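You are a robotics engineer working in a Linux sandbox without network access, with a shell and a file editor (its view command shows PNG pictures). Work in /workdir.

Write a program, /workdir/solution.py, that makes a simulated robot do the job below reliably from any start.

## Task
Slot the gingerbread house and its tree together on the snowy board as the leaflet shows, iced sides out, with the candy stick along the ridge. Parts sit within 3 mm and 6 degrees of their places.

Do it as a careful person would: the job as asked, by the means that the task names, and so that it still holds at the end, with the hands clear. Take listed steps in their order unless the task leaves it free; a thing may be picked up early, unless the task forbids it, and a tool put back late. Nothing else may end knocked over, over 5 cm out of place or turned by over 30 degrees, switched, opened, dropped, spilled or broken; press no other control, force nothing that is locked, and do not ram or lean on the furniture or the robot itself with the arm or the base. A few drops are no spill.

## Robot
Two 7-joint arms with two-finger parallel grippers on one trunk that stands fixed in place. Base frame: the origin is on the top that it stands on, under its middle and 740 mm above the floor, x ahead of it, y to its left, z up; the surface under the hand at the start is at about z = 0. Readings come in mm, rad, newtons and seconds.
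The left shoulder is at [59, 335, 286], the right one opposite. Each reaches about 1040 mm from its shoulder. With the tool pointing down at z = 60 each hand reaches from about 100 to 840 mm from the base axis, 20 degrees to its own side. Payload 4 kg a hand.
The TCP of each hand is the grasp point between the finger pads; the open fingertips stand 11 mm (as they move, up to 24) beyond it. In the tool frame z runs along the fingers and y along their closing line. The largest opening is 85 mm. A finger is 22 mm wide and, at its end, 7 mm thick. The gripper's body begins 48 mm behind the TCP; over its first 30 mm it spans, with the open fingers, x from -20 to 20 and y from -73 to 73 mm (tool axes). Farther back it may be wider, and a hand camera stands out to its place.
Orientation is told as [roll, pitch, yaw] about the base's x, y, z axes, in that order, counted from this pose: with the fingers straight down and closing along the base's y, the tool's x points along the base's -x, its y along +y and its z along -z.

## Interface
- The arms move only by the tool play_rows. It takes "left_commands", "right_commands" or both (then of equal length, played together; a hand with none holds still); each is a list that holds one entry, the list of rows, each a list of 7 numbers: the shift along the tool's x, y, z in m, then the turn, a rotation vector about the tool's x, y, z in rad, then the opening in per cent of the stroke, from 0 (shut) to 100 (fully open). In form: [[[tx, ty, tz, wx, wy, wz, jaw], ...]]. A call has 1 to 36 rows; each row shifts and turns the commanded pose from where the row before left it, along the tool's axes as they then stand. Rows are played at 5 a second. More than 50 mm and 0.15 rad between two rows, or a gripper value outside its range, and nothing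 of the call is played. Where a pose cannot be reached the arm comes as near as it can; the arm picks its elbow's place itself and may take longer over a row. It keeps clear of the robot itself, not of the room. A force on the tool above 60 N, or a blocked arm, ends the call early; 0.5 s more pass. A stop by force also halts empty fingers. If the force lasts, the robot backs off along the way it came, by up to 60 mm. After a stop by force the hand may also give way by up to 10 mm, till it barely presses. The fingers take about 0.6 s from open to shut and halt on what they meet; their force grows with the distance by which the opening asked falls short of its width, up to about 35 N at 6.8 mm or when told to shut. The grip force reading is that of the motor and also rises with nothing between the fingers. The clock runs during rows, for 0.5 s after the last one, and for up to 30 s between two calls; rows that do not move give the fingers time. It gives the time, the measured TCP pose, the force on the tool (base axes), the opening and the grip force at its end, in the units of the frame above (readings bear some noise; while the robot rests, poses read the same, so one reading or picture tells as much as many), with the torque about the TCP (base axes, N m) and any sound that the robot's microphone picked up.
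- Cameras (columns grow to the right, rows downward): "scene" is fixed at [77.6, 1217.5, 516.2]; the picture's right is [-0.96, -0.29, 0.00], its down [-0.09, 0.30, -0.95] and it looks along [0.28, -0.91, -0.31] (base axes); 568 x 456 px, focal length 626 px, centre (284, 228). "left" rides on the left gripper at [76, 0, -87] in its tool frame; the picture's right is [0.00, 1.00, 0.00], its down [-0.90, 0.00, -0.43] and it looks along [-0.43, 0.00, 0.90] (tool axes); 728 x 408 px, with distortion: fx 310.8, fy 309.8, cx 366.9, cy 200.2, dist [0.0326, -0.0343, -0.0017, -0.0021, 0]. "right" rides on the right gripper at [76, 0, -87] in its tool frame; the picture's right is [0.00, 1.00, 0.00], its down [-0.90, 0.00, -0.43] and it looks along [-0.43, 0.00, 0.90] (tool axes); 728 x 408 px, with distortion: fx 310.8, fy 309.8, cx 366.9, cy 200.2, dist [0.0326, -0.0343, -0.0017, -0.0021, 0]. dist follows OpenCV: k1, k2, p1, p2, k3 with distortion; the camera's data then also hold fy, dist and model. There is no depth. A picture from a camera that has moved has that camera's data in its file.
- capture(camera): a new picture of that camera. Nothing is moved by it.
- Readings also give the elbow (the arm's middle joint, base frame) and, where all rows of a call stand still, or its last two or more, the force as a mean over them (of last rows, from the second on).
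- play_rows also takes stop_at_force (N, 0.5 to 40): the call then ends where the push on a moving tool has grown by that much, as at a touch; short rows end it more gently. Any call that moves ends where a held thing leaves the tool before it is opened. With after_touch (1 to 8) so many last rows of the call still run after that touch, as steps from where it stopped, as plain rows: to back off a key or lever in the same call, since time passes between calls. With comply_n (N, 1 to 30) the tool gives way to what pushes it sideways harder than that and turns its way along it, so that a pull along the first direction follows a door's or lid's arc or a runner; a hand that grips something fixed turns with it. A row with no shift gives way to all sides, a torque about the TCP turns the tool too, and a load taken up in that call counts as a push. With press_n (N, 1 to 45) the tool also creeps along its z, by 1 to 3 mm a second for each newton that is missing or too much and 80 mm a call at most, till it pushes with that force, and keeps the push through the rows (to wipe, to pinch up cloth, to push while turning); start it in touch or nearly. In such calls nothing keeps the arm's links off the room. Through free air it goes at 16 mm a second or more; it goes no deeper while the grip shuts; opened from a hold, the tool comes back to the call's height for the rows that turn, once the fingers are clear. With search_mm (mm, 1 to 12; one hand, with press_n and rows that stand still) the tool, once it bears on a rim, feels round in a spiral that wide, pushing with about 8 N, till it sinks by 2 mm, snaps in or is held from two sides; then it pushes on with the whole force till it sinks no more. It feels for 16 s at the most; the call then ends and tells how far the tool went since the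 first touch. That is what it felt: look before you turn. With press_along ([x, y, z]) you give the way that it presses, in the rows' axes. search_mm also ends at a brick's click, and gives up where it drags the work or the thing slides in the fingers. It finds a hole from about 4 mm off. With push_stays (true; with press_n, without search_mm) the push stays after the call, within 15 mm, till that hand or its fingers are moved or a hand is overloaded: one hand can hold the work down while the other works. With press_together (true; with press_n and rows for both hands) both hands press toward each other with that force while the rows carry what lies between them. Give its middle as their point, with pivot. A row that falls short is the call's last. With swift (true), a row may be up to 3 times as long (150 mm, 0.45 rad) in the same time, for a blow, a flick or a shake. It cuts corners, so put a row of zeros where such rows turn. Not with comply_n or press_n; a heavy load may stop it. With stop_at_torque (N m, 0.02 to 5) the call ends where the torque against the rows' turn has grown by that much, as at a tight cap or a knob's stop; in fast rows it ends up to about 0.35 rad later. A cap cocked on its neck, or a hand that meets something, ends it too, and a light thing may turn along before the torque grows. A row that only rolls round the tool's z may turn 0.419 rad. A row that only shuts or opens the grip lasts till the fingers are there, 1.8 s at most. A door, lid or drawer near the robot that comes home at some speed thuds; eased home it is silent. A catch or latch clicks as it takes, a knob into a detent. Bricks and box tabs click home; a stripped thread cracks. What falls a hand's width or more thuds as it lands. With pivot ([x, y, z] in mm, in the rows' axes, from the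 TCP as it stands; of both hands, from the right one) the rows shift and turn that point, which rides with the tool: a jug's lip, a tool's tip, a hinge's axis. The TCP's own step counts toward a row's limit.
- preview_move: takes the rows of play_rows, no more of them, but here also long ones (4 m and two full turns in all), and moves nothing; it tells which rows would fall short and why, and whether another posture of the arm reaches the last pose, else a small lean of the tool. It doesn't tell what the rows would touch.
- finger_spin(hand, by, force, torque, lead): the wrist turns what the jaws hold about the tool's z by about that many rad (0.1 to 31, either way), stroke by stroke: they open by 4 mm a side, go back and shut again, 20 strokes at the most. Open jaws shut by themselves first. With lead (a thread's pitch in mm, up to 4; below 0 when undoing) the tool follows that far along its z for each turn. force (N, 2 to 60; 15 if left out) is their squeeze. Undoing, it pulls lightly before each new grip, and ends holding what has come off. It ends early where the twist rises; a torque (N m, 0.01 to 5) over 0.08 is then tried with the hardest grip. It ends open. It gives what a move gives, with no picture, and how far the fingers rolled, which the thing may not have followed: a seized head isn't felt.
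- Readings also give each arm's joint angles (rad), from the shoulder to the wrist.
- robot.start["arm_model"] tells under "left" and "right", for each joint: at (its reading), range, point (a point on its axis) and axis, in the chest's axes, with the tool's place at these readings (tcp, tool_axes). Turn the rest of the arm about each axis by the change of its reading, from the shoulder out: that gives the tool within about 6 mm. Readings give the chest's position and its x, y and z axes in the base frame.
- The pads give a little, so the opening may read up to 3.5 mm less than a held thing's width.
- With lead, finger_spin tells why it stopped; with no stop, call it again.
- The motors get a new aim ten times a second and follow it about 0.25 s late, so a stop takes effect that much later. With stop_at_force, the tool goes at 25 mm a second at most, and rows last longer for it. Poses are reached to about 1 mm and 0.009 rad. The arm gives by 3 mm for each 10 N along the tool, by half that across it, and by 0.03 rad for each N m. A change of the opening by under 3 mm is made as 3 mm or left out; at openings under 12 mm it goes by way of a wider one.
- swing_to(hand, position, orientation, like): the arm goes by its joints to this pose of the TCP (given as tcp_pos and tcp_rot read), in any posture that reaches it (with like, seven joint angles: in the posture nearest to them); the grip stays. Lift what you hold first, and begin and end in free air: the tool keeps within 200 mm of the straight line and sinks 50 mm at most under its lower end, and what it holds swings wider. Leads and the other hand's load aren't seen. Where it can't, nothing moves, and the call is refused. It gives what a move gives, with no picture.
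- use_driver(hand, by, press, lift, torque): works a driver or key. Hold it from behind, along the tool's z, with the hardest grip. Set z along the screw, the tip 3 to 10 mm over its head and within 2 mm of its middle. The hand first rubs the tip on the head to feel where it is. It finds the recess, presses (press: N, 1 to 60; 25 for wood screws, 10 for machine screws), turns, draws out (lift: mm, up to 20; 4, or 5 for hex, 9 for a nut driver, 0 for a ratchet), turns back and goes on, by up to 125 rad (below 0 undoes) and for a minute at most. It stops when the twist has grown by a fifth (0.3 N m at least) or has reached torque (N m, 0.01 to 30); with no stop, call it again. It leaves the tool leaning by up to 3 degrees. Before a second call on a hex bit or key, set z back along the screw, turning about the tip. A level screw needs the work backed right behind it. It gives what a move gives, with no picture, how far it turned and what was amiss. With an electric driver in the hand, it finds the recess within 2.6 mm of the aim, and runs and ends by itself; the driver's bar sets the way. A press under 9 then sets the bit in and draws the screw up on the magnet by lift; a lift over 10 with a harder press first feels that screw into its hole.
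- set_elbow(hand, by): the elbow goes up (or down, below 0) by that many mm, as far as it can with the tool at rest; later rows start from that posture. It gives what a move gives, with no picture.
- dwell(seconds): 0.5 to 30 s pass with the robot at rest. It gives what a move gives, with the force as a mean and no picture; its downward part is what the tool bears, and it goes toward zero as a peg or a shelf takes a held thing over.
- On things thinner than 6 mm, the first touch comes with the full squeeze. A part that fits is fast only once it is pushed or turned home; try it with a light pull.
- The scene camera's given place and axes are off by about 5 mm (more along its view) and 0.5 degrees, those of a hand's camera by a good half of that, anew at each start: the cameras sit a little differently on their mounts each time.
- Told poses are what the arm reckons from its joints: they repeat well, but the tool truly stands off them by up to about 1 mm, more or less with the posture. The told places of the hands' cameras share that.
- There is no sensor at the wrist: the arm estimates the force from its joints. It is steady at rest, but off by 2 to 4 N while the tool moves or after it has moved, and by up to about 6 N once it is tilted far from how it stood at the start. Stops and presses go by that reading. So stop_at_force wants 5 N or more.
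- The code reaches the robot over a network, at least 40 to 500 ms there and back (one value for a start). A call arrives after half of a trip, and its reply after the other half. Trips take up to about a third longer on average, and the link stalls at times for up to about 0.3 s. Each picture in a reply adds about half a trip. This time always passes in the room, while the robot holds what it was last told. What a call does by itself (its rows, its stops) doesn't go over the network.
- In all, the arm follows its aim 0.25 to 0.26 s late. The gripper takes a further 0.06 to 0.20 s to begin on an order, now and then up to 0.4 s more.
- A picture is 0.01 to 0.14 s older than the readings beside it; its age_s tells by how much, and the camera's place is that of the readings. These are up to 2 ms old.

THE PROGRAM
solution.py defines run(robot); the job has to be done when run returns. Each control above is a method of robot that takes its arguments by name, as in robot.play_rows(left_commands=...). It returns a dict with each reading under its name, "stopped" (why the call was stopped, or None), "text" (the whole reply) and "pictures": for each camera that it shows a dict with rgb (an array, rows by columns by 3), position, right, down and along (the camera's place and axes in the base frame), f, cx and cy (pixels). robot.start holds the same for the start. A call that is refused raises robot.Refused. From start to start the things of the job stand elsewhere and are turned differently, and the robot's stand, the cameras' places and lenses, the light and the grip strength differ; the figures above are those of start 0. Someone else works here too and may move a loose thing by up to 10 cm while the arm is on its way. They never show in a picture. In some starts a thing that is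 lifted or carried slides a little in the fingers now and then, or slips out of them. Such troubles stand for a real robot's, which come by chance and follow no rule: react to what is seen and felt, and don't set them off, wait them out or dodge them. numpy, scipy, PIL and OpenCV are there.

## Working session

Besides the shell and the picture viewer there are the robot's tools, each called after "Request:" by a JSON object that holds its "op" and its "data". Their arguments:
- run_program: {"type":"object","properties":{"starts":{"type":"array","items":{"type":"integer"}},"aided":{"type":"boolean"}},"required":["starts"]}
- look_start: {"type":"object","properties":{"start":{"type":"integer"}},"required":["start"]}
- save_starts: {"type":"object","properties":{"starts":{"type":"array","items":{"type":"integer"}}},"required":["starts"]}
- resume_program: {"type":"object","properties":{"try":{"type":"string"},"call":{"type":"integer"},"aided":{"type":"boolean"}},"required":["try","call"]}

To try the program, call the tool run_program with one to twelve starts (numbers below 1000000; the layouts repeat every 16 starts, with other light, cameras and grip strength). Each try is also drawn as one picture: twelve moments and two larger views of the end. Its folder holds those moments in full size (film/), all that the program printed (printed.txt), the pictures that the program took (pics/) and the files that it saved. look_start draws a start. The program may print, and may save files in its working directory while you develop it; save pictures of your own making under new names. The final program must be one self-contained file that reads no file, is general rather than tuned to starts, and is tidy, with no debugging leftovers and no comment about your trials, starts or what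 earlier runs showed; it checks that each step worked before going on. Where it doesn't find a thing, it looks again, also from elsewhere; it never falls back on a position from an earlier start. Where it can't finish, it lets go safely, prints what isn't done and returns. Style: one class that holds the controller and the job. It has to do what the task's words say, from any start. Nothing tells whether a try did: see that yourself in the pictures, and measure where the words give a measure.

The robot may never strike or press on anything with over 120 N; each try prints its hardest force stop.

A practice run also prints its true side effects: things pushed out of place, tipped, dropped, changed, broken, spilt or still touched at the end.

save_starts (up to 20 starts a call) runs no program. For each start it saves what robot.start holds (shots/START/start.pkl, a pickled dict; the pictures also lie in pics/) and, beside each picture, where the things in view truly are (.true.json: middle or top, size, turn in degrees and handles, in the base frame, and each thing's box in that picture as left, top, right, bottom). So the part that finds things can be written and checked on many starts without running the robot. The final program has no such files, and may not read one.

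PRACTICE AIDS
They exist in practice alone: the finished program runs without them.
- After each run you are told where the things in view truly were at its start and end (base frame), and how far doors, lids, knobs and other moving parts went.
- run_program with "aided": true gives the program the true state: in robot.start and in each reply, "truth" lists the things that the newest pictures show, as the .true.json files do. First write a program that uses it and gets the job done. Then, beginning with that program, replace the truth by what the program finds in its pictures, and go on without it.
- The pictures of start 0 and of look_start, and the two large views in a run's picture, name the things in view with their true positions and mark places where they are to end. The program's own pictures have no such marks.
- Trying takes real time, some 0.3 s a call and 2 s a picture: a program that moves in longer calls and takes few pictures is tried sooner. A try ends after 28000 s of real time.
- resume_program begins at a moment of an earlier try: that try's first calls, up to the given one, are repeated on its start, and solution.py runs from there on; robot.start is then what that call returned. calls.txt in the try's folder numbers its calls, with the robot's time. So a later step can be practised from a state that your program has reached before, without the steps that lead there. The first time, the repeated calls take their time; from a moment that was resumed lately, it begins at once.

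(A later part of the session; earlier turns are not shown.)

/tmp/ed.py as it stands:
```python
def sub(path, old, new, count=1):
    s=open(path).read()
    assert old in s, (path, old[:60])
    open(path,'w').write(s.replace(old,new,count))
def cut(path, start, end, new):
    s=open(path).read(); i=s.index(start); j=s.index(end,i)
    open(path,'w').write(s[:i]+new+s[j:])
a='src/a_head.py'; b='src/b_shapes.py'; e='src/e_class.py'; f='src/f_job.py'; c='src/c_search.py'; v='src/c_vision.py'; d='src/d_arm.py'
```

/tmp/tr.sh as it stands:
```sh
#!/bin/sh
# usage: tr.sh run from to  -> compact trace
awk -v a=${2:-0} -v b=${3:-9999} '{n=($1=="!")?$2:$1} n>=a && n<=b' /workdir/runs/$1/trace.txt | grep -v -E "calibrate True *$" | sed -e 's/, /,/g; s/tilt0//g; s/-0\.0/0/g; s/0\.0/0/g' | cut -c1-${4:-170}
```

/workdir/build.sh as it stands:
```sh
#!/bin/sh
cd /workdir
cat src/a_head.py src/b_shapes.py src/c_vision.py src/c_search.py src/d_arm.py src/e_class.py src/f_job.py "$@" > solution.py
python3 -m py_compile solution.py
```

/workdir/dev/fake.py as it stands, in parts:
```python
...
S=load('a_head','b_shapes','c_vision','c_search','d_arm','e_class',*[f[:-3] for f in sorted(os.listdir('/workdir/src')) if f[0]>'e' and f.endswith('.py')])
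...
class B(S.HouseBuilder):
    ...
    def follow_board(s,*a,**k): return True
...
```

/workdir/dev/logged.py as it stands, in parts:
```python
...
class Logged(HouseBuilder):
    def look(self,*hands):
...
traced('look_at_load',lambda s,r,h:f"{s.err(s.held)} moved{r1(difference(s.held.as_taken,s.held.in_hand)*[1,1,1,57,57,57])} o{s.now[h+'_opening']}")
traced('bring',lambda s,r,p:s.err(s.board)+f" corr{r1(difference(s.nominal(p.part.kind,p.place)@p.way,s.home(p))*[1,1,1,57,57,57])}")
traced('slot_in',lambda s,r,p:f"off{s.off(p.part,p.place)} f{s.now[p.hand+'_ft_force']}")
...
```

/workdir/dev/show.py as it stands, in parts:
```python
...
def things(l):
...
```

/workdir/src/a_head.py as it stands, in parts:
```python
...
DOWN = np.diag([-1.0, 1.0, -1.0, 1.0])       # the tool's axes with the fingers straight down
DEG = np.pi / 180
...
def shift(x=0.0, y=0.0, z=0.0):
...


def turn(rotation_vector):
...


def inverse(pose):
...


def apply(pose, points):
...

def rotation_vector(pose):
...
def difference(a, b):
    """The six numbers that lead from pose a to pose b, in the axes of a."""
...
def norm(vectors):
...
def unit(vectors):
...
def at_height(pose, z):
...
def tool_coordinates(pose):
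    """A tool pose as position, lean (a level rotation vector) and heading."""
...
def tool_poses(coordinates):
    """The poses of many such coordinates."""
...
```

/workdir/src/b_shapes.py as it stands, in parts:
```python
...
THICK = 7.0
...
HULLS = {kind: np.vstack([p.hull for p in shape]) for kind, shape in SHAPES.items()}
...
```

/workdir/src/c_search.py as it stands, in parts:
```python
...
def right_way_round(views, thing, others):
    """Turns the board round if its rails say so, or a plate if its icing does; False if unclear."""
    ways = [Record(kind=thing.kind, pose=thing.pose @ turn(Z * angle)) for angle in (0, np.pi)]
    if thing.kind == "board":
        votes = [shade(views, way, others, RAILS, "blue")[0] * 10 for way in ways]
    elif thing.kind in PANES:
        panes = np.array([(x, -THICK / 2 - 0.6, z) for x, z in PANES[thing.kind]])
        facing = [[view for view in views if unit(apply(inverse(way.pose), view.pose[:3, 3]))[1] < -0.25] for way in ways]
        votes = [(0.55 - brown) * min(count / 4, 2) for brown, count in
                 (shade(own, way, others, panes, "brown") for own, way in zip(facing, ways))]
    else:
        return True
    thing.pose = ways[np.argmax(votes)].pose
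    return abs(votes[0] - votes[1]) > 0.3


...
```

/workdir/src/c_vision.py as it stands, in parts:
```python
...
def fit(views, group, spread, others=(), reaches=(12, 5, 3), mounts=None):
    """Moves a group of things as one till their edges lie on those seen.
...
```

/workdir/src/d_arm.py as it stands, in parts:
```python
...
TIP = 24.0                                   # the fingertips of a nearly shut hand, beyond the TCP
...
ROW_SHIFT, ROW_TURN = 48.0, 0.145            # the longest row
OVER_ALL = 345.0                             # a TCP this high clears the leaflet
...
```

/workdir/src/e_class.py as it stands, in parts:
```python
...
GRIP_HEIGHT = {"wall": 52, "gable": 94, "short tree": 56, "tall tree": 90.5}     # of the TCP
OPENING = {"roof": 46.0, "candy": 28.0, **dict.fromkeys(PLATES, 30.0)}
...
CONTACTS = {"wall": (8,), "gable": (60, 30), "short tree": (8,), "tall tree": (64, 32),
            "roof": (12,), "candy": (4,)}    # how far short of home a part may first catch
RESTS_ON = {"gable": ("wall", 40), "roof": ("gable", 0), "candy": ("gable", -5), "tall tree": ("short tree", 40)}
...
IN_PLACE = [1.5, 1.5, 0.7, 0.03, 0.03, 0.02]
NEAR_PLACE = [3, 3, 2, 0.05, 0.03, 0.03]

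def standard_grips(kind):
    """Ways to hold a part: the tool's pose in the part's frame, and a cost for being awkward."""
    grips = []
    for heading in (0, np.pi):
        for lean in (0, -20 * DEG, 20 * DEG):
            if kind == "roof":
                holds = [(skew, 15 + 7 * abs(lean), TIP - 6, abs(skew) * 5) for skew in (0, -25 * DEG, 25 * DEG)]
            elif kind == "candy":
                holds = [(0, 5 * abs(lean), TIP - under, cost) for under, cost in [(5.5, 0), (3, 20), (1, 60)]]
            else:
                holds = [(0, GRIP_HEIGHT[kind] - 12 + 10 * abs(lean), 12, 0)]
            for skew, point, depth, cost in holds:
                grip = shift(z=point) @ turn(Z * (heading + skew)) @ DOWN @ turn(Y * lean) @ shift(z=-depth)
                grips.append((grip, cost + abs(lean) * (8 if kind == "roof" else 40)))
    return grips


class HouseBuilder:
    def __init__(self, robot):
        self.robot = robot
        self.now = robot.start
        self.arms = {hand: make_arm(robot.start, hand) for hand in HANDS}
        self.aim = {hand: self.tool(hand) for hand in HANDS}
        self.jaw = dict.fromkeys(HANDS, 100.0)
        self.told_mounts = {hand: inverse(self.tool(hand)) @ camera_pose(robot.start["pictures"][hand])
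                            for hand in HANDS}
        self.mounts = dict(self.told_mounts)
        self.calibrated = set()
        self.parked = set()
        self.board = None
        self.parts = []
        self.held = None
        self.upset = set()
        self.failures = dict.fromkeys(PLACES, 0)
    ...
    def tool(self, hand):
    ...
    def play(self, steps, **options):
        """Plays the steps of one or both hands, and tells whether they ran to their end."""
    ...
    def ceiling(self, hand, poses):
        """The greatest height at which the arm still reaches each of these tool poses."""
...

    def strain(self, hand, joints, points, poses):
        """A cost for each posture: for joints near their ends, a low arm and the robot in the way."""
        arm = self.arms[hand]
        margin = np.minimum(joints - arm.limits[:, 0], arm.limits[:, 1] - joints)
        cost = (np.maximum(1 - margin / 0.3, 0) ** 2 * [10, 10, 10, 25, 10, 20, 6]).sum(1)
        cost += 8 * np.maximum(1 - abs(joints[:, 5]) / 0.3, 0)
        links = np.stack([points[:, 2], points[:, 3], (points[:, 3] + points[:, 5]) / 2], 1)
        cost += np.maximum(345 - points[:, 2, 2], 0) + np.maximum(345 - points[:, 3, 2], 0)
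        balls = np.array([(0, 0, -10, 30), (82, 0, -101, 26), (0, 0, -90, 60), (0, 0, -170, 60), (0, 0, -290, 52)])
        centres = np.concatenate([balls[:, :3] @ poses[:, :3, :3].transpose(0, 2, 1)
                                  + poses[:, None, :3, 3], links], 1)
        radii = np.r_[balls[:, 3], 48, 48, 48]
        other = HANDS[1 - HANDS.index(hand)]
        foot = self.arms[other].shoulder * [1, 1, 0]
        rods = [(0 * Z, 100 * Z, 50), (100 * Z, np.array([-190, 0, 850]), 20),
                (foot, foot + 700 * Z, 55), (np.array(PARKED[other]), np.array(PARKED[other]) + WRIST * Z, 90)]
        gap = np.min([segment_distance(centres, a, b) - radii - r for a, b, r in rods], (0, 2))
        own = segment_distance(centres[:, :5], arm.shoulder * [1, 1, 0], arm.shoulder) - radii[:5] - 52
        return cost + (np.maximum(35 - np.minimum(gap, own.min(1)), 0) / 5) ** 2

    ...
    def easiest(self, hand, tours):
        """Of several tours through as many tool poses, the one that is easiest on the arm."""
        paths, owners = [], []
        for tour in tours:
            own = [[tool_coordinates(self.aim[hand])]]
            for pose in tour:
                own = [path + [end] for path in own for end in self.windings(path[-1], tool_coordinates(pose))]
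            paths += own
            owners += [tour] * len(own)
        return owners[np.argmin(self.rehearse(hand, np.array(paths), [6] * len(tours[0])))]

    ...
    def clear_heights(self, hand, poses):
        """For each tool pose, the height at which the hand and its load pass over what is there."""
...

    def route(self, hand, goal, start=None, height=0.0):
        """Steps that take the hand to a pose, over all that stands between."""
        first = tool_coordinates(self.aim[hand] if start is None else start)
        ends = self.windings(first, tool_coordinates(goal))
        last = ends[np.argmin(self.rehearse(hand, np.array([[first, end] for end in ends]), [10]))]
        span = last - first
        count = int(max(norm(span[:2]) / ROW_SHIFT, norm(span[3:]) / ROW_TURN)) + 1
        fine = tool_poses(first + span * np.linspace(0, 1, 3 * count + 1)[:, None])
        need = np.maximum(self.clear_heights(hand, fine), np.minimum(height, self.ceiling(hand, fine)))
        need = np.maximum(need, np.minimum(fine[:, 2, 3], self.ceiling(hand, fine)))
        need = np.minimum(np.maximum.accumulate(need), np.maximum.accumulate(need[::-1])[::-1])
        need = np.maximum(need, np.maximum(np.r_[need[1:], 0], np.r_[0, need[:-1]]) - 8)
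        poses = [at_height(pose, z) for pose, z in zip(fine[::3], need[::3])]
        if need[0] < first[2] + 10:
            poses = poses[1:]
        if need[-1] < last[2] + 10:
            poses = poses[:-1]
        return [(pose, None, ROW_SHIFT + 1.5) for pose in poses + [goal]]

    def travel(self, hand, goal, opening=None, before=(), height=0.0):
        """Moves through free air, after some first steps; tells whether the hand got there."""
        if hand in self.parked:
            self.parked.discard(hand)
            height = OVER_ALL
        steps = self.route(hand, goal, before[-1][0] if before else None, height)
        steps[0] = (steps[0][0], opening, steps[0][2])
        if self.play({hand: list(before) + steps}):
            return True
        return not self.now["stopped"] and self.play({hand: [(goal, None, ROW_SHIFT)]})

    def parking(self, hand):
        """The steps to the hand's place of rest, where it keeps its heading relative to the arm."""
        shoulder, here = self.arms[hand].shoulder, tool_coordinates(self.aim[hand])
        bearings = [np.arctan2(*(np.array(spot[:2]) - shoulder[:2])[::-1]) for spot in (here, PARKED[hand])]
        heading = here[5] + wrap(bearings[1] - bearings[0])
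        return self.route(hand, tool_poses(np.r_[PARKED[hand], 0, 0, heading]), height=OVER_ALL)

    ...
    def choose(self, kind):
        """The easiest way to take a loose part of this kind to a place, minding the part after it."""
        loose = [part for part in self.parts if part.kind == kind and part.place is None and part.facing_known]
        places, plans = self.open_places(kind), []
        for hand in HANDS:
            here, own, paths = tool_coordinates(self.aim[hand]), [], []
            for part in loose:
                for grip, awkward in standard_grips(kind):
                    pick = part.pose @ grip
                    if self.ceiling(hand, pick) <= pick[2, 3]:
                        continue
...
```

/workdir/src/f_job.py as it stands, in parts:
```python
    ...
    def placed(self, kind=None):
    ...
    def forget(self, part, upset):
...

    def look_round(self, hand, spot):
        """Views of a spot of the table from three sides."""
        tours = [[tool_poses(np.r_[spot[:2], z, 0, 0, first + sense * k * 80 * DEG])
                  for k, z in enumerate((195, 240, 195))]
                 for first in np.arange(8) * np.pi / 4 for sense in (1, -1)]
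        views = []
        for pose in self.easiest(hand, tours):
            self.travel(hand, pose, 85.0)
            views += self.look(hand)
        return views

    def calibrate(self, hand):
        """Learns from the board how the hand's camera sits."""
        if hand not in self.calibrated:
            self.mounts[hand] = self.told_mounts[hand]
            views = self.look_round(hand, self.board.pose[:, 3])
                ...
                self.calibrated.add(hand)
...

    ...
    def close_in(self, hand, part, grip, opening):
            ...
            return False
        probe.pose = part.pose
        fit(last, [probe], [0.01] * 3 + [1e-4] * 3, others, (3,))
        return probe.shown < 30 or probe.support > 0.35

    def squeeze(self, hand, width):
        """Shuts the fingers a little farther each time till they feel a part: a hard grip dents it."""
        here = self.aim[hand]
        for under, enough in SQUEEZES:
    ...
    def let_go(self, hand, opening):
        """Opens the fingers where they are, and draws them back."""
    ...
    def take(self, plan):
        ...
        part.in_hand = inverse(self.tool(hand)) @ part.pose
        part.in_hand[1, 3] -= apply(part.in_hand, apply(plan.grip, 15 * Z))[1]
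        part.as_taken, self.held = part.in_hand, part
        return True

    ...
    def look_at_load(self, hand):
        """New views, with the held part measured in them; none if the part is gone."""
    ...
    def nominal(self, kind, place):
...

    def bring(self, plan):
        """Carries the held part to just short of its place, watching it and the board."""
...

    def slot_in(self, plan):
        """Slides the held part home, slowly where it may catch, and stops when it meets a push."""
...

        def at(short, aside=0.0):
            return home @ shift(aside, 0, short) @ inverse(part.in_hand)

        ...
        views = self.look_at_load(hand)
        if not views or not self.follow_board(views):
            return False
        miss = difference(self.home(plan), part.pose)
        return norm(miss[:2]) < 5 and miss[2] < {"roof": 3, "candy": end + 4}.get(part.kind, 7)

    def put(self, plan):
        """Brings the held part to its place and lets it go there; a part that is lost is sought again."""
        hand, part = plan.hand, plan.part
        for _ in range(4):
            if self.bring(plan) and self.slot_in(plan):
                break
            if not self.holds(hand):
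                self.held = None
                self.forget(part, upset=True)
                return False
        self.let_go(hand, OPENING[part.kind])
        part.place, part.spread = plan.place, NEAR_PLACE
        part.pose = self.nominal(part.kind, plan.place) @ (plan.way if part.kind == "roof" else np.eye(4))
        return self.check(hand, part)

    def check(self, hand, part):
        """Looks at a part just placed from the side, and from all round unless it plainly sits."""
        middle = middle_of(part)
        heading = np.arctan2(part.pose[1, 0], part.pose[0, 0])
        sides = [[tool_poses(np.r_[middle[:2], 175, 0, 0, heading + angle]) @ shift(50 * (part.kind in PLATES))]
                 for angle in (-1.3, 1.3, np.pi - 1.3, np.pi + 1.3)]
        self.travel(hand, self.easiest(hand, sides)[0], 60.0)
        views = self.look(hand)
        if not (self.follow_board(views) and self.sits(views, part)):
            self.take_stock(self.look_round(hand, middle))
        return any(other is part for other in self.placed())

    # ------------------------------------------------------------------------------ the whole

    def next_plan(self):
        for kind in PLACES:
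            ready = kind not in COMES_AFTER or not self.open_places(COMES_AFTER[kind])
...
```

View /tmp/v.png

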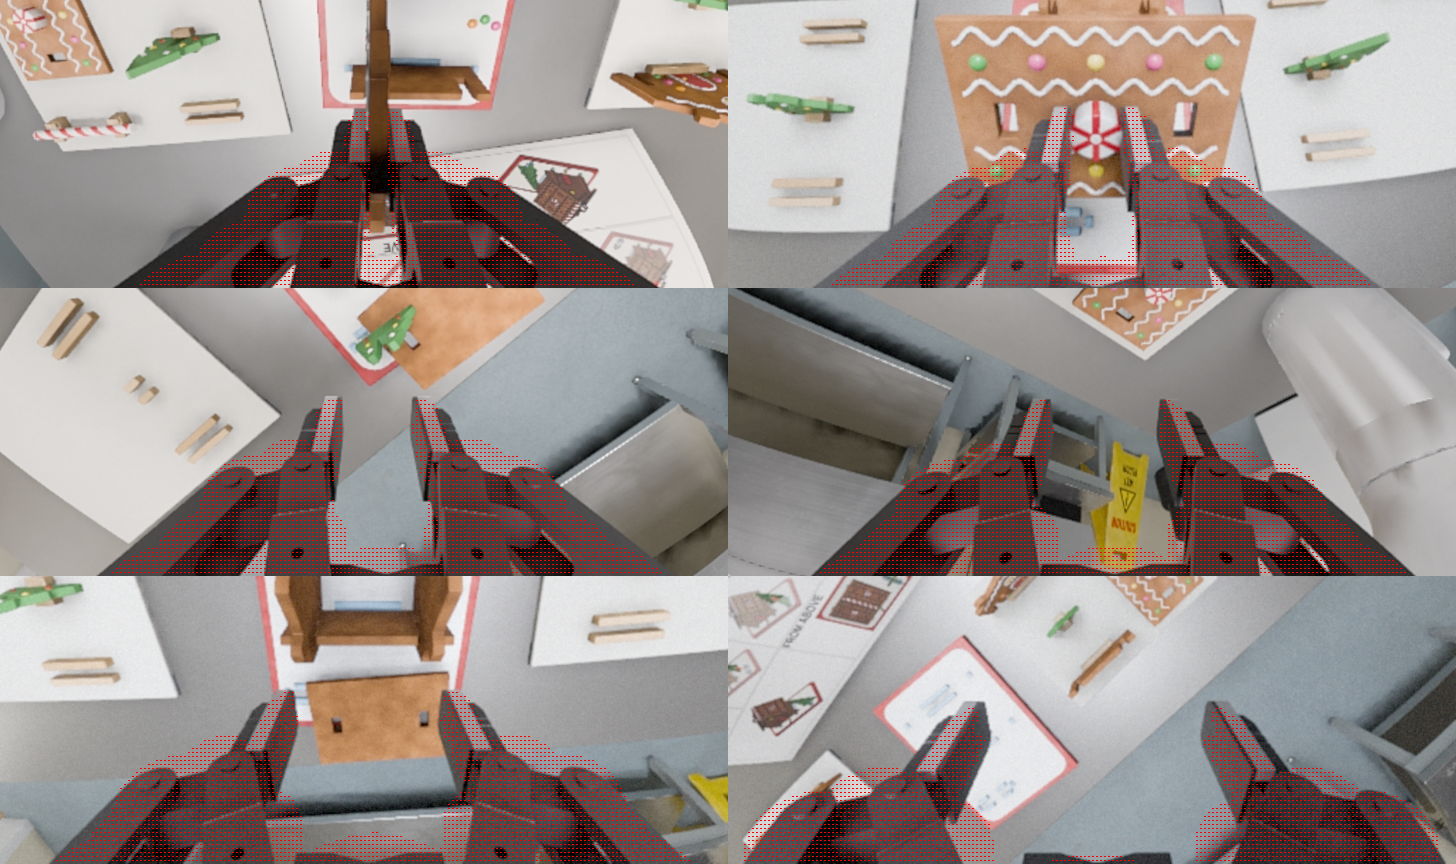

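```bash
cd /workdir; cat > /tmp/e2.py <<'EOF'
exec(open('/tmp/ed.py').read())
cut(e,"def standard_grips(kind):","class HouseBuilder:",'''def standard_grips(kind):
    """Ways to hold a part: the tool's pose in the part's frame, and a cost for being awkward."""
    if kind == "roof":
        return [knob_grip(heading, lean * DEG) for heading in np.arange(12) * np.pi / 6 for lean in (0, -18, 18, -28, 28)]
    grips = []
    for heading in (0, np.pi):
        for lean in (0, -20 * DEG, 20 * DEG):
            if kind == "candy":
                holds = [(5 * abs(lean), TIP - under, cost) for under, cost in [(5.5, 0), (3, 20), (1, 60)]]
            else:
                holds = [(GRIP_HEIGHT[kind] - 12 + 10 * abs(lean), 12, 0)]
            for point, depth, cost in holds:
                grip = shift(z=point) @ turn(Z * heading) @ DOWN @ turn(Y * lean) @ shift(z=-depth)
                grips.append((grip, cost + abs(lean) * 40))
    return grips


def knob_grip(heading, lean):
    """A hold on a roof's knob with as much of it on the pads as can be, so that the roof hangs firm."""
    corner = apply(DOWN @ turn(Y * lean), np.array([-11 * np.sign(lean), 0, TIP]))
    grip = shift(3 * np.sign(lean) - corner[0], 0, THICK + 1.3 - corner[2]) @ DOWN @ turn(Y * lean)
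    return turn(Z * heading) @ grip, 20 * abs(lean) + (1 + 10 * abs(lean)) * abs(np.cos(heading))


def steered(part):
    """The pose in the hand by which a part is led home: a sagging roof gets its slope from the gables."""
    if part.kind != "roof":
        return part.in_hand
    knob, sag = shift(*apply(part.in_hand, 14 * Z)), rotation_vector(part.in_hand @ inverse(part.as_taken))[1]
    return knob @ turn(-Y * sag) @ inverse(knob) @ part.in_hand


''')
sub(e,"part.place is None and part.facing_known]","part.place is None]")
sub(e,"    def strain(self",'''    def within_reach(self, hand, pose):
        """The pose, drawn in toward the shoulder if the arm would not reach it."""
        inward = unit((self.arms[hand].shoulder - pose[:3, 3]) * [1, 1, 0])
        poses = np.array([shift(*inward * step) @ pose for step in range(0, 400, 10)])
        return poses[np.argmax(self.ceiling(hand, poses) > pose[2, 3] + 5)]

    def strain(self''')
sub(c,'''    thing.pose = ways[np.argmax(votes)].pose
    return abs(votes[0] - votes[1]) > 0.3
''','''    if abs(votes[0] - votes[1]) < 0.3:
        return False
    thing.pose = ways[np.argmax(votes)].pose
    return True
''')
cut(f,"    def look_round(self","    def calibrate(self",'''    def look_round(self, hand, spot):
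        """Views of a spot of the table from three sides."""
        tours = []
        for first in np.arange(8) * np.pi / 4:
            for sense in (1, -1):
                poses = tool_poses(np.array([np.r_[spot[:2], 0, 0, 0, first + sense * k * 80 * DEG] for k in range(3)]))
                heights = np.maximum((195, 240, 195), self.clear_heights(hand, poses))
                tours.append([self.within_reach(hand, at_height(pose, z)) for pose, z in zip(poses, heights)])
        views = []
        for pose in self.easiest(hand, tours):
            self.travel(hand, pose, None if self.held else 85.0)
            views += self.look(hand)
        return views

''')
sub(f,'''        probe.pose = part.pose
        fit(last, [probe], [0.01] * 3 + [1e-4] * 3, others, (3,))
        return probe.shown < 30 or probe.support > 0.35
''','''        probe.pose = part.pose
        part.facing_known = right_way_round(views + last, part, others) or part.facing_known
        if not part.facing_known or part.pose[:3, 1] @ probe.pose[:3, 1] < 0:
            return False
        fit(last, [probe], [0.01] * 3 + [1e-4] * 3, others, (3,))
        return probe.shown < 30 or probe.support > 0.35
''')
sub(f,'''        part.in_hand[1, 3] -= apply(part.in_hand, apply(plan.grip, 15 * Z))[1]
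        part.as_taken, self.held = part.in_hand, part
''','''        part.in_hand[1, 3] -= apply(part.in_hand, apply(plan.grip, 15 * Z))[1]
        part.as_taken, part.came_from, self.held = part.in_hand, part.pose, part
''')
cut(f,"    def bring(self","    def slot_in(self",'''    def draw_out(self, hand):
        """Lifts the held part a little, straight out of where it stands."""
        way = self.held.pose[:3, 2] if self.held.pose[2, 2] > 0.7 else Z
        self.play({hand: [(shift(*way * 22) @ self.aim[hand], None, 11)]})

    def bring(self, plan, must_see_board):
        """Carries the held part to just short of its place, watching it and the board."""
        hand, part = plan.hand, plan.part
        top = max([apply(other.pose, HULLS[other.kind])[:, 2].max() for other in self.placed()], default=0)
        for over in (True, False):
            home = self.home(plan)
            goal = home @ shift(z=CONTACTS[part.kind][0] + 13)
            if over:
                goal = shift(z=max(top + 14 - apply(goal, HULLS[part.kind])[:, 2].min(), 25)) @ goal
            self.travel(hand, goal @ inverse(steered(part)))
            seen = [] if self.now["stopped"] else self.look_at_load(hand)
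            if not seen or not (self.follow_board(seen) or not (over and must_see_board)):
                return False
            if norm(difference(home, self.home(plan))[:3]) > 8:
                return False
        for support in self.placed(RESTS_ON.get(part.kind, ("",))[0]):
            fit(seen, [support], IN_PLACE, self.things() + [part], (4, 3))
        return True

''')
sub(f,"return home @ shift(aside, 0, short) @ inverse(part.in_hand)","return home @ shift(aside, 0, short) @ inverse(steered(part))")
sub(f,'''        if not views or not self.follow_board(views):
            return False
        miss''','''        if not views:
            return False
        self.follow_board(views)
        miss''')
cut(f,"    def put(self","    def check(self",'''    def put(self, plan):
        """Brings the held part to its place and lets it go there; a part that is lost is sought again."""
        hand, part = plan.hand, plan.part
        for attempt in range(4):
            self.draw_out(hand)
            board_known = attempt > 0 and self.follow_board(self.look_round(hand, self.board.pose[:, 3]))
            if self.holds(hand) and self.bring(plan, not board_known) and self.slot_in(plan):
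                break
            if not self.holds(hand):
                self.held = None
                self.forget(part, upset=True)
                return False
        else:
            self.put_back(hand)
            return False
        self.let_go(hand, OPENING[part.kind])
        part.place, part.spread = plan.place, NEAR_PLACE
        part.pose = self.nominal(part.kind, plan.place) @ (plan.way if part.kind == "roof" else np.eye(4))
        return self.check(hand, part)

    def put_back(self, hand):
        """Sets the held part down where it was taken from."""
        part = self.held
        self.draw_out(hand)
        down = part.came_from @ inverse(part.in_hand)
        self.travel(hand, shift(z=25) @ down)
        self.play({hand: [(down, None, 3)]}, stop_at_force=7)
        part.pose = self.tool(hand) @ part.in_hand
        self.let_go(hand, OPENING[part.kind])

''')
sub(f,"        self.travel(hand, self.easiest(hand, sides)[0], 60.0)","        self.travel(hand, self.within_reach(hand, self.easiest(hand, sides)[0]), 60.0)")
cut(e,"    def travel(self","    def parking(self",'''    def travel(self, hand, goal, opening=None):
        """Moves through free air; tells whether the hand got there."""
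        steps = self.route(hand, goal, OVER_ALL * (hand in self.parked))
        self.parked.discard(hand)
        steps[0] = (steps[0][0], opening, steps[0][2])
        if self.play({hand: steps}):
            return True
        return not self.now["stopped"] and self.play({hand: [(goal, None, ROW_SHIFT)]})

''')
sub(e,"def route(self, hand, goal, start=None, height=0.0):","def route(self, hand, goal, height=0.0):")
sub(e,"tool_coordinates(self.aim[hand] if start is None else start)","tool_coordinates(self.aim[hand])")
EOF
python3 /tmp/e2.py; sed -i "s/traced('bring',lambda s,r,p:/traced('bring',lambda s,r,p,*a:/" dev/logged.py
python3 - <<'EOF'
import sys; sys.path.insert(0,'/workdir/dev')
from show import *
for lean in (0,18,-18,28):
    g,c=S.knob_grip(0,lean*S.DEG); print(lean,[S.apply(g,np.array([x,0,24.])).round(1) for x in (-11,11)],g[:3,3].round(1),c)
EOF
time python3 dev/fake.py 4 0 1 2 3 4 5 6 7 8 9 10 11 12 13 14 15
```

```text
0 [array([11. ,  0. ,  8.3]), array([-11. ,   0. ,   8.3])] [ 0.   0.  32.3] 1.0
18 [array([3. , 0. , 8.3]), array([-17.9,   0. ,  15.1])] [-0.   0.  34.5] 10.42477796076938
-18 [array([17.9,  0. , 15.1]), array([-3. ,  0. ,  8.3])] [ 0.   0.  34.5] 10.42477796076938
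28 [array([3. , 0. , 8.3]), array([-16.4,   0. ,  18.6])] [ 4.6  0.  34.7] 15.660765716752367
0 t 300 {'joint': (0.16, '', 'r6'), 'miss': (-0.0, 'tall tree', ''), 'leaf': (69.98, 'tall tree', '')} r4/0 r7/0 r5/0 r5/0 r15/18 r22/28 r18/20 r4/0 r5/0 
1 t 299 {'joint': (0.16, '', 'l7'), 'miss': (-0.0, 'tall tree', ''), 'leaf': (69.48, 'tall tree', '')} r4/0 r7/0 r4/0 r5/0 r14/18 r18/18 r7/0 r4/0 r5/0 
2 t 297 {'joint': (0.09, 'tall tree', 'r7'), 'miss': (-0.0, 'tall tree', ''), 'leaf': (70.3, 'tall tree', '')} r5/0 r7/0 r4/0 r7/0 r4/0 r5/0 r5/0 r4/0 r3/0 
3 t 300 {'joint': (0.12, 'roof', 'l7'), 'miss': (-0.0, 'tall tree', ''), 'leaf': (61.43, 'wall', '')} l5/0 l7/0 l5/0 l5/0 l9/0 l17/28 l5/0 l4/0 l5/0 
4 t 297 {'joint': (0.16, '', 'l6'), 'miss': (-0.0, 'tall tree', ''), 'leaf': (69.31, 'tall tree', '')} r4/0 r8/0 r5/0 r5/0 r15/18 r21/28 r4/0 r4/0 r5/0 
5 t 315 {'joint': (0.1, 'candy', 'l4'), 'miss': (-0.0, 'tall tree', ''), 'leaf': (61.77, 'gable', '')} r4/0 r7/0 r5/0 r7/0 r11/18 l12/0 l20/0 l4/0 l5/0 
6 t 300 {'joint': (0.13, 'tall tree', 'r7'), 'miss': (-0.0, 'tall tree', ''), 'leaf': (69.55, 'tall tree', '')} r5/0 r7/0 r4/0 r8/0 r5/0 r10/18 r18/0 r4/0 r3/0 
7 t 296 {'joint': (0.17, '', 'l6'), 'miss': (-0.0, 'tall tree', ''), 'leaf': (70.04, 'tall tree', '')} r4/0 r5/0 r3/0 r7/0 r5/0 r10/18 r5/0 r4/0 r3/0 
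8 t 296 {'joint': (0.11, 'roof', 'r6'), 'miss': (-0.0, 'tall tree', ''), 'leaf': (69.55, 'tall tree', '')} r3/0 r6/0 r5/0 r5/0 r5/0 r21/28 r19/20 r4/0 r4/0 
9 t 301 {'joint': (0.15, '', 'r6'), 'miss': (-0.0, 'tall tree', ''), 'leaf': (69.5, 'tall tree', '')} r5/0 r7/0 r3/0 r8/0 r6/0 r7/0 r5/0 r4/0 r3/0 
10 t 301 {'joint': (0.17, '', 'l6'), 'miss': (-0.0, 'tall tree', ''), 'leaf': (63.59, 'gable', '')} r5/0 r5/0 r3/0 r8/0 r4/0 r5/0 r5/0 r4/0 r3/0 
11 t 297 {'joint': (0.15, '', 'r6'), 'miss': (-0.0, 'tall tree', ''), 'leaf': (70.08, 'tall tree', '')} r5/0 r7/0 r3/0 r7/0 r4/0 r5/0 r19/20 r4/0 r3/0 
12 t 300 {'joint': (0.17, '', 'l6'), 'miss': (-0.0, 'tall tree', ''), 'leaf': (71.71, 'tall tree', '')} r3/0 r7/0 r5/0 r5/0 r14/18 r21/28 r7/0 r4/0 r5/0 
13 t 300 {'joint': (0.13, 'roof', 'r6'), 'miss': (-0.0, 'tall tree', ''), 'leaf': (59.07, 'gable', '')} r3/0 r7/0 r5/0 r5/0 r12/0 r26/28 r4/0 r4/0 r5/0 
14 t 298 {'joint': (0.18, '', 'l6'), 'miss': (-0.0, 'tall tree', ''), 'leaf': (55.74, 'gable', '')} r5/0 r5/0 r3/0 r8/0 r4/0 r5/0 r5/0 r4/0 r2/0 
15 t 293 {'joint': (0.15, 'tall tree', 'r7'), 'miss': (-0.0, 'tall tree', ''), 'leaf': (65.56, 'gable', '')} r5/0 r4/0 r3/0 r7/0 r4/0 r6/0 r6/0 r4/0 r3/0 
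real	1m14.992s
user	1m14.791s
sys	0m0.076s
```

```bash
cd /workdir; ./build.sh dev/logged.py
```

```text
(no output)
```

Request:
{"op": "run_program", "data": {"starts": [24,28,29], "aided": true}}

```text
start 24: the program ran to its end; ended at 651 s after 399 calls; force stops 0; side effects: none; picture: runs/014_start24/film.png
truly, at the start (base frame, mm): snowy cake board middle [468.0, 3.0, 11.0], turned -114.0 degrees; gingerbread side wall middle [668.0, -124.0, 38.0], turned 135.0 degrees; gingerbread gable middle [559.0, -233.0, 62.0], turned 135.0 degrees; gingerbread roof middle [764.0, -228.0, 18.0], turned 111.0 degrees; short biscuit tree middle [615.0, -177.0, 40.0], turned 135.0 degrees; gingerbread side wall middle [346.0, 203.0, 38.0], turned 133.0 degrees; gingerbread gable middle [233.0, 97.0, 62.0], turned 133.0 degrees; gingerbread roof middle [227.0, 272.0, 18.0], turned 133.0 degrees; tall biscuit tree middle [291.0, 152.0, 51.0], turned 133.0 degrees; candy stick middle [137.0, 192.0, 25.0], turned -138.0 degrees; first gingerbread board middle [654.0, -223.0, 10.0], turned 135.0 degrees; gingerbread leaflet middle [263.0, -227.0, 133.0], turned 146.0 degrees; second gingerbread board middle [247.0, 192.0, 12.0], turned 133.0 degrees
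truly, at the end (base frame, mm): snowy cake board middle [468.0, 3.0, 11.0], turned -114.0 degrees; gingerbread side wall middle [463.0, -5.0, 44.0], turned -25.0 degrees; gingerbread gable middle [446.0, 52.0, 68.0], turned -115.0 degrees; gingerbread roof middle [465.0, -3.0, 99.0], turned 65.0 degrees; short biscuit tree middle [615.0, -177.0, 40.0], turned 135.0 degrees; gingerbread side wall middle [501.0, 76.0, 44.0], turned 155.0 degrees; gingerbread gable middle [519.0, 19.0, 68.0], turned 65.0 degrees; gingerbread roof middle [500.0, 75.0, 99.0], turned 65.0 degrees; tall biscuit tree middle [291.0, 152.0, 51.0], turned 133.0 degrees; candy stick middle [482.0, 36.0, 127.0], turned 65.0 degrees; gingerbread leaflet middle [263.0, -227.0, 133.0], turned 146.0 degrees
Not in place: wall, wall, gable, gable, roof, roof, candy, short tree, tall tree

start 28: the program ran to its end; ended at 473 s after 259 calls; force stops 0; side effects: none; picture: runs/014_start28/film.png
truly, at the start (base frame, mm): snowy cake board middle [486.0, 23.0, 11.0], turned 31.0 degrees; gingerbread side wall middle [677.0, -135.0, 38.0], turned 130.0 degrees; gingerbread gable middle [558.0, -234.0, 62.0], turned 130.0 degrees; gingerbread roof middle [678.0, -313.0, 18.0], turned -52.0 degrees; short biscuit tree middle [619.0, -183.0, 40.0], turned 130.0 degrees; gingerbread side wall middle [351.0, 200.0, 38.0], turned 134.0 degrees; gingerbread gable middle [239.0, 92.0, 62.0], turned 134.0 degrees; gingerbread roof middle [230.0, 267.0, 18.0], turned 134.0 degrees; tall biscuit tree middle [297.0, 148.0, 51.0], turned 134.0 degrees; candy stick middle [142.0, 186.0, 25.0], turned -137.0 degrees; gingerbread leaflet middle [223.0, -209.0, 133.0], turned 136.0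 degrees; second gingerbread board middle [252.0, 188.0, 12.0], turned 134.0 degrees; first gingerbread board middle [654.0, -232.0, 10.0], turned 130.0 degrees
truly, at the end (base frame, mm): snowy cake board middle [486.0, 23.0, 11.0], turned 31.0 degrees; gingerbread side wall middle [417.0, -19.0, 44.0], turned -59.0 degrees; gingerbread gable middle [475.0, -30.0, 68.0], turned 31.0 degrees; gingerbread roof middle [418.0, -18.0, 99.0], turned 31.0 degrees; short biscuit tree middle [582.0, 34.0, 46.0], turned 121.0 degrees; gingerbread side wall middle [494.0, 28.0, 44.0], turned 121.0 degrees; gingerbread gable middle [434.0, 39.0, 68.0], turned -149.0 degrees; gingerbread roof middle [491.0, 27.0, 99.0], turned -149.0 degrees; tall biscuit tree middle [581.0, 34.0, 57.0], turned -149.0 degrees; candy stick middle [454.0, 5.0, 127.0], turned 31.0 degrees
The house and its tree are built.

start 29: the program ran to its end; ended at 608 s after 349 calls; force stops 0; side effects: none; picture: runs/014_start29/film.png
truly, at the start (base frame, mm): snowy cake board middle [452.0, 19.0, 11.0], turned -127.0 degrees; gingerbread side wall middle [661.0, -134.0, 38.0], turned 136.0 degrees; gingerbread gable middle [552.0, -245.0, 62.0], turned 136.0 degrees; gingerbread roof middle [710.0, -277.0, 18.0], turned -41.0 degrees; short biscuit tree middle [608.0, -187.0, 40.0], turned 136.0 degrees; gingerbread side wall middle [336.0, 209.0, 38.0], turned 135.0 degrees; gingerbread gable middle [226.0, 99.0, 62.0], turned 135.0 degrees; gingerbread roof middle [214.0, 274.0, 18.0], turned 135.0 degrees; tall biscuit tree middle [283.0, 156.0, 51.0], turned 135.0 degrees; candy stick middle [127.0, 191.0, 25.0], turned -136.0 degrees; gingerbread leaflet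 middle [262.0, -222.0, 133.0], turned 144.0 degrees; first gingerbread board middle [648.0, -233.0, 10.0], turned 136.0 degrees; second gingerbread board middle [237.0, 194.0, 12.0], turned 135.0 degrees
truly, at the end (base frame, mm): snowy cake board middle [452.0, 19.0, 11.0], turned -127.0 degrees; gingerbread side wall middle [446.0, 12.0, 44.0], turned -37.0 degrees; gingerbread gable middle [442.0, 73.0, 68.0], turned -127.0 degrees; gingerbread roof middle [447.0, 15.0, 99.0], turned -127.0 degrees; short biscuit tree middle [608.0, -187.0, 40.0], turned 136.0 degrees; gingerbread side wall middle [501.0, 84.0, 44.0], turned 143.0 degrees; gingerbread gable middle [506.0, 24.0, 68.0], turned 52.0 degrees; gingerbread roof middle [505.0, 86.0, 103.0], turned -131.0 degrees; tall biscuit tree middle [283.0, 156.0, 51.0], turned 135.0 degrees; candy stick middle [127.0, 191.0, 25.0], turned -134.0 degrees; gingerbread leaflet middle [262.0, -222.0, 133.0], turned 144.0 degrees
Not in place: wall, wall, gable, gable, roof, roof, candy, short tree, tall tree
```

```bash
cd /workdir; /tmp/tr.sh 014_start24 0 999 200
```

```text
8 7.7 take_stock True board s0.99 err[1.6,-3.7,0] ; wall s0.94 err[3.2,2.0,0] ; gable s0.87 err[3.6,1.9,0.5] ; tall tree s0.83 err[-2.9,-2.1,0] ; gable s0.82 err[2.8,3.2,0.4] ; short tree s0.81 err[-2
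8 7.7 next_plan  wall right place 1 cost 4 grip [0,0,52.0,0,0,179.1]
18 27.5 calibrate True right [77.2,-3.6,-87.4] board s1.00 err[-0.2,-0.1,0] 
24 35.2 close_in True wall s0.83 err[-0.3,0,0] 
26 39.8 squeeze True 6.6 3.0N
30 43.9 look_at_load  wall s0.70 err[-1.8,0.1,0.4] tilt1 moved[-0.7,0.1,1.6,-0.2,-0.5,0.3] o6.6
33 46.3 look_at_load  wall s0.74 err[-1.5,0.2,0] tilt1 moved[-0.7,0.3,0.9,-0.1,-0.5,0.3] o6.6
33 46.3 bring True board s1.00 err[-0.2,0.9,0]  corr[0,0,0,0,0,0]
36 51.9 look_at_load  wall s0.78 err[-1.9,0.4,1.0] tilt1 moved[-0.3,0.1,2.6,0.2,-0.7,0.5] o6.6
36 51.9 slot_in True off[-0.5,0.3,1.0,0,-0.1,0.1] f[0.6,-1.6,2.6]
41 58.7 check True wall s0.96 err[-0.4,0.1,0.4]  place 1 off[-0.4,0.6,0.4,-0.2,-0.1,0]
41 58.7 next_plan  wall right place 0 cost 6 grip [0,0,52.0,0,0,179.1]
47 66.1 close_in True wall s0.85 err[-0.5,-0.2,0] 
49 70.6 squeeze True 6.6 2.7N
53 77.7 look_at_load  wall s0.78 err[-0.9,0,2.0]  moved[-0.5,0.2,1.6,-0.2,-0.5,0.2] o6.6
56 80.3 look_at_load  wall s0.78 err[-0.9,0.4,1.7] tilt1 moved[-0.5,0.2,1.6,-0.3,-0.5,0.2] o6.6
56 80.3 bring True board s0.91 err[0.8,-0.8,0]  corr[0,0,0,0,0,0]
   ! 57 85.2 stopped in row 18 (right hand): the force on the tool changed by as much as was asked; the commanded pose now lies on the row's line,as far along as the tool got []
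59 86.4 look_at_load  wall s0.64 err[-0.7,0.3,1.3]  moved[-0.5,0.3,2.0,-0.1,-0.8,0.2] o6.6
59 86.4 slot_in True off[-1.0,0.8,1.3,0.1,-0.6,-0.2] f[3.1,-2.0,0.1]
64 93.4 check True wall s0.93 err[0.4,0.5,0.3]  place 0 off[-0.6,0,0.3,0,-0.1,-0.1]
64 93.4 next_plan  gable right place 1 cost 4 grip [0,0,94.0,0,0,0]
70 102.0 close_in True gable s0.85 err[0.2,-0.5,0.5] 
72 107.0 squeeze True 6.6 3.0N
76 112.5 look_at_load  gable s0.82 err[-0.1,0.3,3.7] tilt1 moved[-0.1,0.3,3.5,0.2,-0.1,0.2] o6.6
79 115.0 look_at_load  gable s0.77 err[0.8,-0.1,3.9] tilt1 moved[0,0.2,3.6,0.2,-0.1,0.1] o6.6
79 115.0 bring True board s0.99 err[-0.2,-0.2,0]  corr[-0.4,0,0,0,0,-0.6]
82 121.4 look_at_load  gable s0.75 err[1.2,-0.5,2.9]  moved[0,-0.2,5.4,0.1,-0.1,0] o6.6
82 121.4 slot_in True off[-0.1,-0.4,2.5,-0.4,0.1,-0.5] f[-2.6,-1.7,5.0]
87 128.6 check True gable s0.83 err[0.7,0.6,0.6]  place 1 off[0.3,0,0.1,-0.5,0,-0.3]
87 128.6 next_plan  gable right place 0 cost 5 grip [0,0,94.0,0,0,0]
93 136.0 close_in True gable s0.80 err[-0.1,0.6,0.4] 
95 140.7 squeeze True 6.6 2.3N
99 146.5 look_at_load  gable s0.55 err[0,0.1,3.0]  moved[0.4,0,3.2,0.1,0.1,0.3] o6.6
102 149.1 look_at_load  gable s0.54 err[0.3,0.6,2.6] tilt1 moved[0.3,0.2,3.3,0.2,0.1,0.3] o6.6
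102 149.1 bring True board s0.97 err[0.2,0.2,0]  corr[0.7,-0.1,0,0,0,-0.5]
105 155.7 look_at_load  gable s0.66 err[0.6,0.2,0] tilt1 moved[1.0,-0.2,2.5,-0.2,0.4,0.4] o6.6
105 155.7 slot_in True off[0.3,0.1,-0.4,-0.6,0.5,-0.5] f[-0.3,-1.0,3.4]
110 162.7 check True gable s0.89 err[0.1,-1.5,0.8]  place 0 off[0.2,-1.2,0.3,0.4,0.2,-0.7]
110 162.7 next_plan  roof right place 0 cost 8 grip [0,0,32.3,0,0,-89.5]
116 172.3 close_in True roof s0.72 err[0.8,-0.8,0.1] 
121 179.7 squeeze True 21.3 2.4N
125 185.7 look_at_load  roof s0.81 err[-0.6,-1.9,0.4] tilt40 moved[-0.1,-0.7,0.5,-0.4,-0.7,-0.2] o21.3
128 189.4 look_at_load  roof s0.79 err[-0.6,-1.8,0.4] tilt39 moved[0,-0.4,0.5,-0.4,-0.8,0] o21.3
128 189.4 bring True board s1.00 err[0.8,0.9,0]  corr[0,1.1,0,0.3,0,0.3]
131 194.1 look_at_load  roof s0.80 err[0.2,-1.6,0.3] tilt40 moved[0.1,-0.5,1.3,-1.5,-1.6,-0.4] o21.7
131 194.1 slot_in True off[0.5,1.8,-0.4,-1.2,-0.8,0.1] f[1.8,-0.2,-0.5]
136 203.9 check True roof s0.83 err[1.4,1.1,0.8] tilt40 place 0 off[0.1,1.8,0.2,-0.1,-0.1,0.1]
136 203.9 next_plan  roof right place 1 cost 21 grip [4.6,0,34.7,0,27.9,179.1]
142 212.5 close_in True roof s0.59 err[-2.1,0.1,0] 
144 217.2 squeeze True 21.3 2.5N
148 223.3 look_at_load  roof s0.78 err[-1.4,0.5,1.7] tilt40 moved[0.6,0,1.1,0,0,0] o21.3
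151 226.1 look_at_load  roof s0.81 err[-1.7,0.2,1.6] tilt40 moved[0.5,0,1.1,0,0,0] o21.3
151 226.1 bring True board s0.84 err[-0.6,0.6,0]  corr[0.1,-0.4,0,0.6,0,0.7]
154 230.6 look_at_load  roof s0.79 err[-1.6,0.1,1.2] tilt40 moved[-0.5,-0.1,0.9,-1.2,-0.1,-1.4] o21.3
154 230.6 slot_in True off[-1.9,-2.3,-0.2,-0.1,0.1,0] f[-0.7,-1.0,2.7]
168 250.2 take_stock True board s0.98 err[-0.2,0.2,0] ; tall tree s0.83 err[0.2,-0.6,0] ; short tree s0.81 err[1.9,0.9,0] ; candy s0.68 err[1.6,0.9,0] tilt90 missing []
168 250.2 check True roof s0.79 err[1.5,0.2,1.8] tilt40 place 1 off[1.5,-0.7,0.1,-0.4,-0.2,-0.7]
168 250.2 next_plan  candy right place 0 cost 7 grip [0,0,18.5,0,0,179.1]
174 260 close_in True candy s0.57 err[-1.9,0.4,0] tilt90
176 264.5 squeeze True 9.4 18.1N
180 270 look_at_load  candy s0.66 err[-1.5,0.4,-0.2] tilt90 moved[0,0.3,-0.6,0,-0.6,-0.3] o9.4
183 272.5 look_at_load  candy s0.75 err[-1.0,0.3,-0.9] tilt90 moved[0,0.3,-0.6,0,-0.7,-0.4] o9.4
183 272.5 bring True board s0.99 err[0.6,0,0]  corr[-1.7,-0.8,0,0,0,0.5]
186 276.0 look_at_load  candy s0.73 err[-1.6,0.6,-0.4] tilt90 moved[0,0.3,-0.6,0,-0.6,-0.4] o9.4
186 276.0 slot_in True off[-2.0,-1.3,4.7,-0.2,-0.2,0.4] f[-0.6,-0.9,0.2]
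200 294.4 take_stock True board s0.99 err[0,-0.1,0] ; tall tree s0.83 err[0.3,-1.4,0] ; short tree s0.81 err[1.2,1.1,0] ; candy s0.73 err[0,-0.2,3.6] tilt90 missing []
200 294.4 check False candy s0.73 err[0,-0.2,3.6] tilt90 place None off[-1.2,-1.6,2.7,0,0.2,-0.7]
209 306.5 take_stock True board s0.98 err[0.1,-0.1,0] ; tall tree s0.83 err[0.7,-0.7,0] ; short tree s0.81 err[-0.2,1.4,0] ; candy s0.73 err[1.1,-0.2,4.5] tilt90 missing []
209 306.5 next_plan  candy right place 0 cost 3 grip [0,0,18.5,0,0,0]
218 318.7 close_in True candy s0.63 err[1.2,-0.2,4.1] tilt90
221 324.2 squeeze True 10.1 17.9N
225 327.4 look_at_load  candy s0.74 err[1.7,0.1,-0.6] tilt89 moved[0.1,-0.2,-3.0,0,0.1,0] o10.1
228 329.8 look_at_load  candy s0.73 err[0.8,-0.3,2.5] tilt89 moved[0.1,-0.1,-0.4,0,0.5,-0.1] o10.1
228 329.8 bring True board s1.00 err[0,0,0]  corr[-0.5,-1.0,0,0,0,-2.3]
231 333.7 look_at_load  candy s0.78 err[1.1,-0.4,3.0] tilt89 moved[0.1,-0.2,0.3,0,0.2,0.1] o10.1
231 333.7 slot_in True off[-1.0,-0.8,4.1,0,-0.1,-2.2] f[0.9,-1.8,0.9]
245 351.8 take_stock True board s0.99 err[0.2,0.1,0] ; tall tree s0.83 err[-0.2,-2.4,0] ; short tree s0.81 err[2.3,0.1,0] ; candy s0.78 err[0,3.2,-1.5] tilt90 missing []
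245 351.8 check False candy s0.78 err[0,3.2,-1.5] tilt90 place None off[-2.2,1.5,-2.4,0,1.2,-0.8]
254 363.6 take_stock True board s0.98 err[0,0.1,0] ; tall tree s0.83 err[0.5,-0.8,0] ; short tree s0.81 err[2.6,1.4,0] ; candy s0.78 err[-0.2,3.5,-2.0] tilt90 missing []
254 363.6 next_plan  candy right place 0 cost 23 grip [0,0,21.0,0,0,0]
263 376.1 close_in True candy s0.46 err[2.2,3.0,-2.4] tilt90
265 379.9 squeeze True 9.4 17.1N
269 383.1 look_at_load  candy s0.59 err[1.4,-0.5,-8.4] tilt89 moved[0,-0.1,-4.5,0,0.8,-0.6] o9.4
269 383.1 bring False board s0.74 err[0,-172.3,0]  corr[-0.5,-1.0,0,0,0,-2.3]
282 403.4 look_at_load  candy s0.55 err[1.8,-0.4,-6.4] tilt90 moved[-0.1,-0.3,-2.6,0,1.0,-0.3] o9.4
282 403.4 bring False board s0.75 err[-0.2,-172.3,0]  corr[-0.5,-1.0,0,0,0,-2.3]
295 423.8 look_at_load  candy s0.55 err[1.2,0.5,-8.5] tilt91 moved[-0.1,-0.2,-4.4,0,0.7,-0.5] o9.4
295 423.8 bring False board s0.77 err[212.4,-31.2,0]  corr[-0.5,-1.0,0,0,0,-2.3]
308 441.7 look_at_load  candy s0.54 err[1.2,0.3,-11.1] tilt90 moved[-0.1,0.2,-6.9,0,0.1,-0.2] o9.4
308 441.7 bring False board s0.75 err[0.1,-171.8,0]  corr[-0.5,-1.0,0,0,0,-2.3]
322 465.9 take_stock False board s0.68 err[-0.1,0.1,0] ; tall tree s0.83 err[0.2,-1.3,0] ; short tree s0.81 err[1.8,0.9,0] ; candy s0.54 err[-0.5,-0.1,2.8] tilt90; roof s0.53 err[-1.6,0.5,0] tilt40F m
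333 494.0 take_stock False board s0.68 err[-1.1,2.6,0] ; tall tree s0.83 err[-1.5,-1.6,0] ; short tree s0.81 err[-3.1,-2.9,0] ; candy s0.54 err[-3.4,-1.1,4.1] tilt90; roof s0.53 err[-0.1,2.1,-4.6] til
337 500 take_stock False board s0.60 err[-1.5,2.3,0] ; tall tree s0.83 err[-1.4,-1.7,0] ; candy s0.54 err[-3.2,-0.6,4.2] tilt90; roof s0.53 err[-1.7,1.8,-2.8] tilt40F; short tree s0.55 err[3.6,2.5,0] 
341 509.9 take_stock False board s0.62 err[-1.5,2.2,0] ; tall tree s0.83 err[-1.4,-1.5,0] ; candy s0.54 err[-3.6,-0.6,4.3] tilt90; roof s0.53 err[-2.3,2.2,-1.5] tilt40F; short tree s0.68 err[-5.0,-1.7
345 526.5 take_stock False board s0.63 err[-1.3,2.3,0] ; tall tree s0.83 err[-1.4,-1.7,0] ; candy s0.54 err[-3.6,-0.8,4.2] tilt90; roof s0.53 err[-2.2,2.2,-1.3] tilt40F; short tree s0.68 err[-4.3,-1.8
349 537.5 take_stock False board s0.65 err[-1.3,2.3,0] ; tall tree s0.83 err[-1.3,-2.0,0] ; candy s0.54 err[-3.4,-1.1,4.2] tilt90; roof s0.53 err[-2.3,2.2,-1.3] tilt40F; short tree s0.68 err[-3.1,-2.1
349 537.5 next_plan  None
357 553.2 take_stock False board s0.74 err[-0.8,2.6,0] ; tall tree s0.83 err[-1.4,-1.5,0] ; candy s0.54 err[-2.5,0.9,0] tilt90; roof s0.53 err[-1.0,1.9,-2.6] tilt40F; short tree s0.68 err[-3.6,-1.6,4.
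361 559.6 take_stock False board s0.71 err[-1.1,2.2,0] ; tall tree s0.83 err[-1.2,-1.8,0] ; candy s0.54 err[-2.0,1.0,1.2] tilt90; roof s0.53 err[-1.6,1.6,-2.9] tilt40F; short tree s0.68 err[-3.6,-1.4,
365 566.2 take_stock False board s0.70 err[-1.3,2.3,0] ; tall tree s0.83 err[-1.4,-1.8,0] ; candy s0.54 err[-2.9,-0.6,4.0] tilt90; roof s0.53 err[-2.1,1.8,-1.9] tilt40F; short tree s0.68 err[-4.0,-1.1
369 574.8 take_stock False board s0.69 err[-1.1,2.5,0] ; tall tree s0.83 err[-1.5,-1.9,0] ; candy s0.54 err[-3.3,-0.9,4.1] tilt90; roof s0.53 err[-2.1,1.9,-1.8] tilt40F; short tree s0.68 err[-3.6,-1.1
373 584.1 take_stock False board s0.69 err[-1.1,2.5,0] ; tall tree s0.83 err[-1.4,-2.2,0] ; candy s0.54 err[-3.1,-0.9,4.2] tilt90; roof s0.53 err[-2.2,2.0,-1.8] tilt40F; short tree s0.68 err[-2.6,-1.6
373 584.1 next_plan  None
381 599.7 take_stock False board s0.76 err[-0.7,2.4,0] ; tall tree s0.83 err[-1.0,-1.1,0] ; candy s0.54 err[-2.5,-0.3,2.9] tilt90; roof s0.53 err[-2.3,2.5,-1.2] tilt40F; short tree s0.68 err[-3.6,-1.8
385 607.0 take_stock False board s0.68 err[-1.0,2.2,0] ; tall tree s0.83 err[-1.0,-1.4,0] ; candy s0.54 err[-2.9,-0.7,4.2] tilt90; roof s0.53 err[-2.4,2.0,-2.5] tilt40F; short tree s0.68 err[-3.7,-1.6
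389 615.0 take_stock False board s0.67 err[-1.3,2.2,0] ; tall tree s0.83 err[-1.1,-1.3,0] ; candy s0.54 err[-3.3,-0.8,4.5] tilt90; roof s0.53 err[-2.6,2.1,-1.7] tilt40F; short tree s0.68 err[-4.1,-1.4
393 623.9 take_stock False board s0.65 err[-1.2,2.2,0] ; tall tree s0.83 err[-1.3,-1.6,0] ; candy s0.54 err[-3.9,-1.0,4.3] tilt90; roof s0.53 err[-2.6,2.2,-1.5] tilt40F; short tree s0.68 err[-3.5,-1.4
397 633.5 take_stock False board s0.67 err[-1.2,2.1,0] ; tall tree s0.83 err[-1.1,-2.0,0] ; candy s0.54 err[-3.2,-1.3,4.3] tilt90; roof s0.53 err[-2.5,2.0,-1.9] tilt40F; short tree s0.68 err[-2.5,-1.6
```

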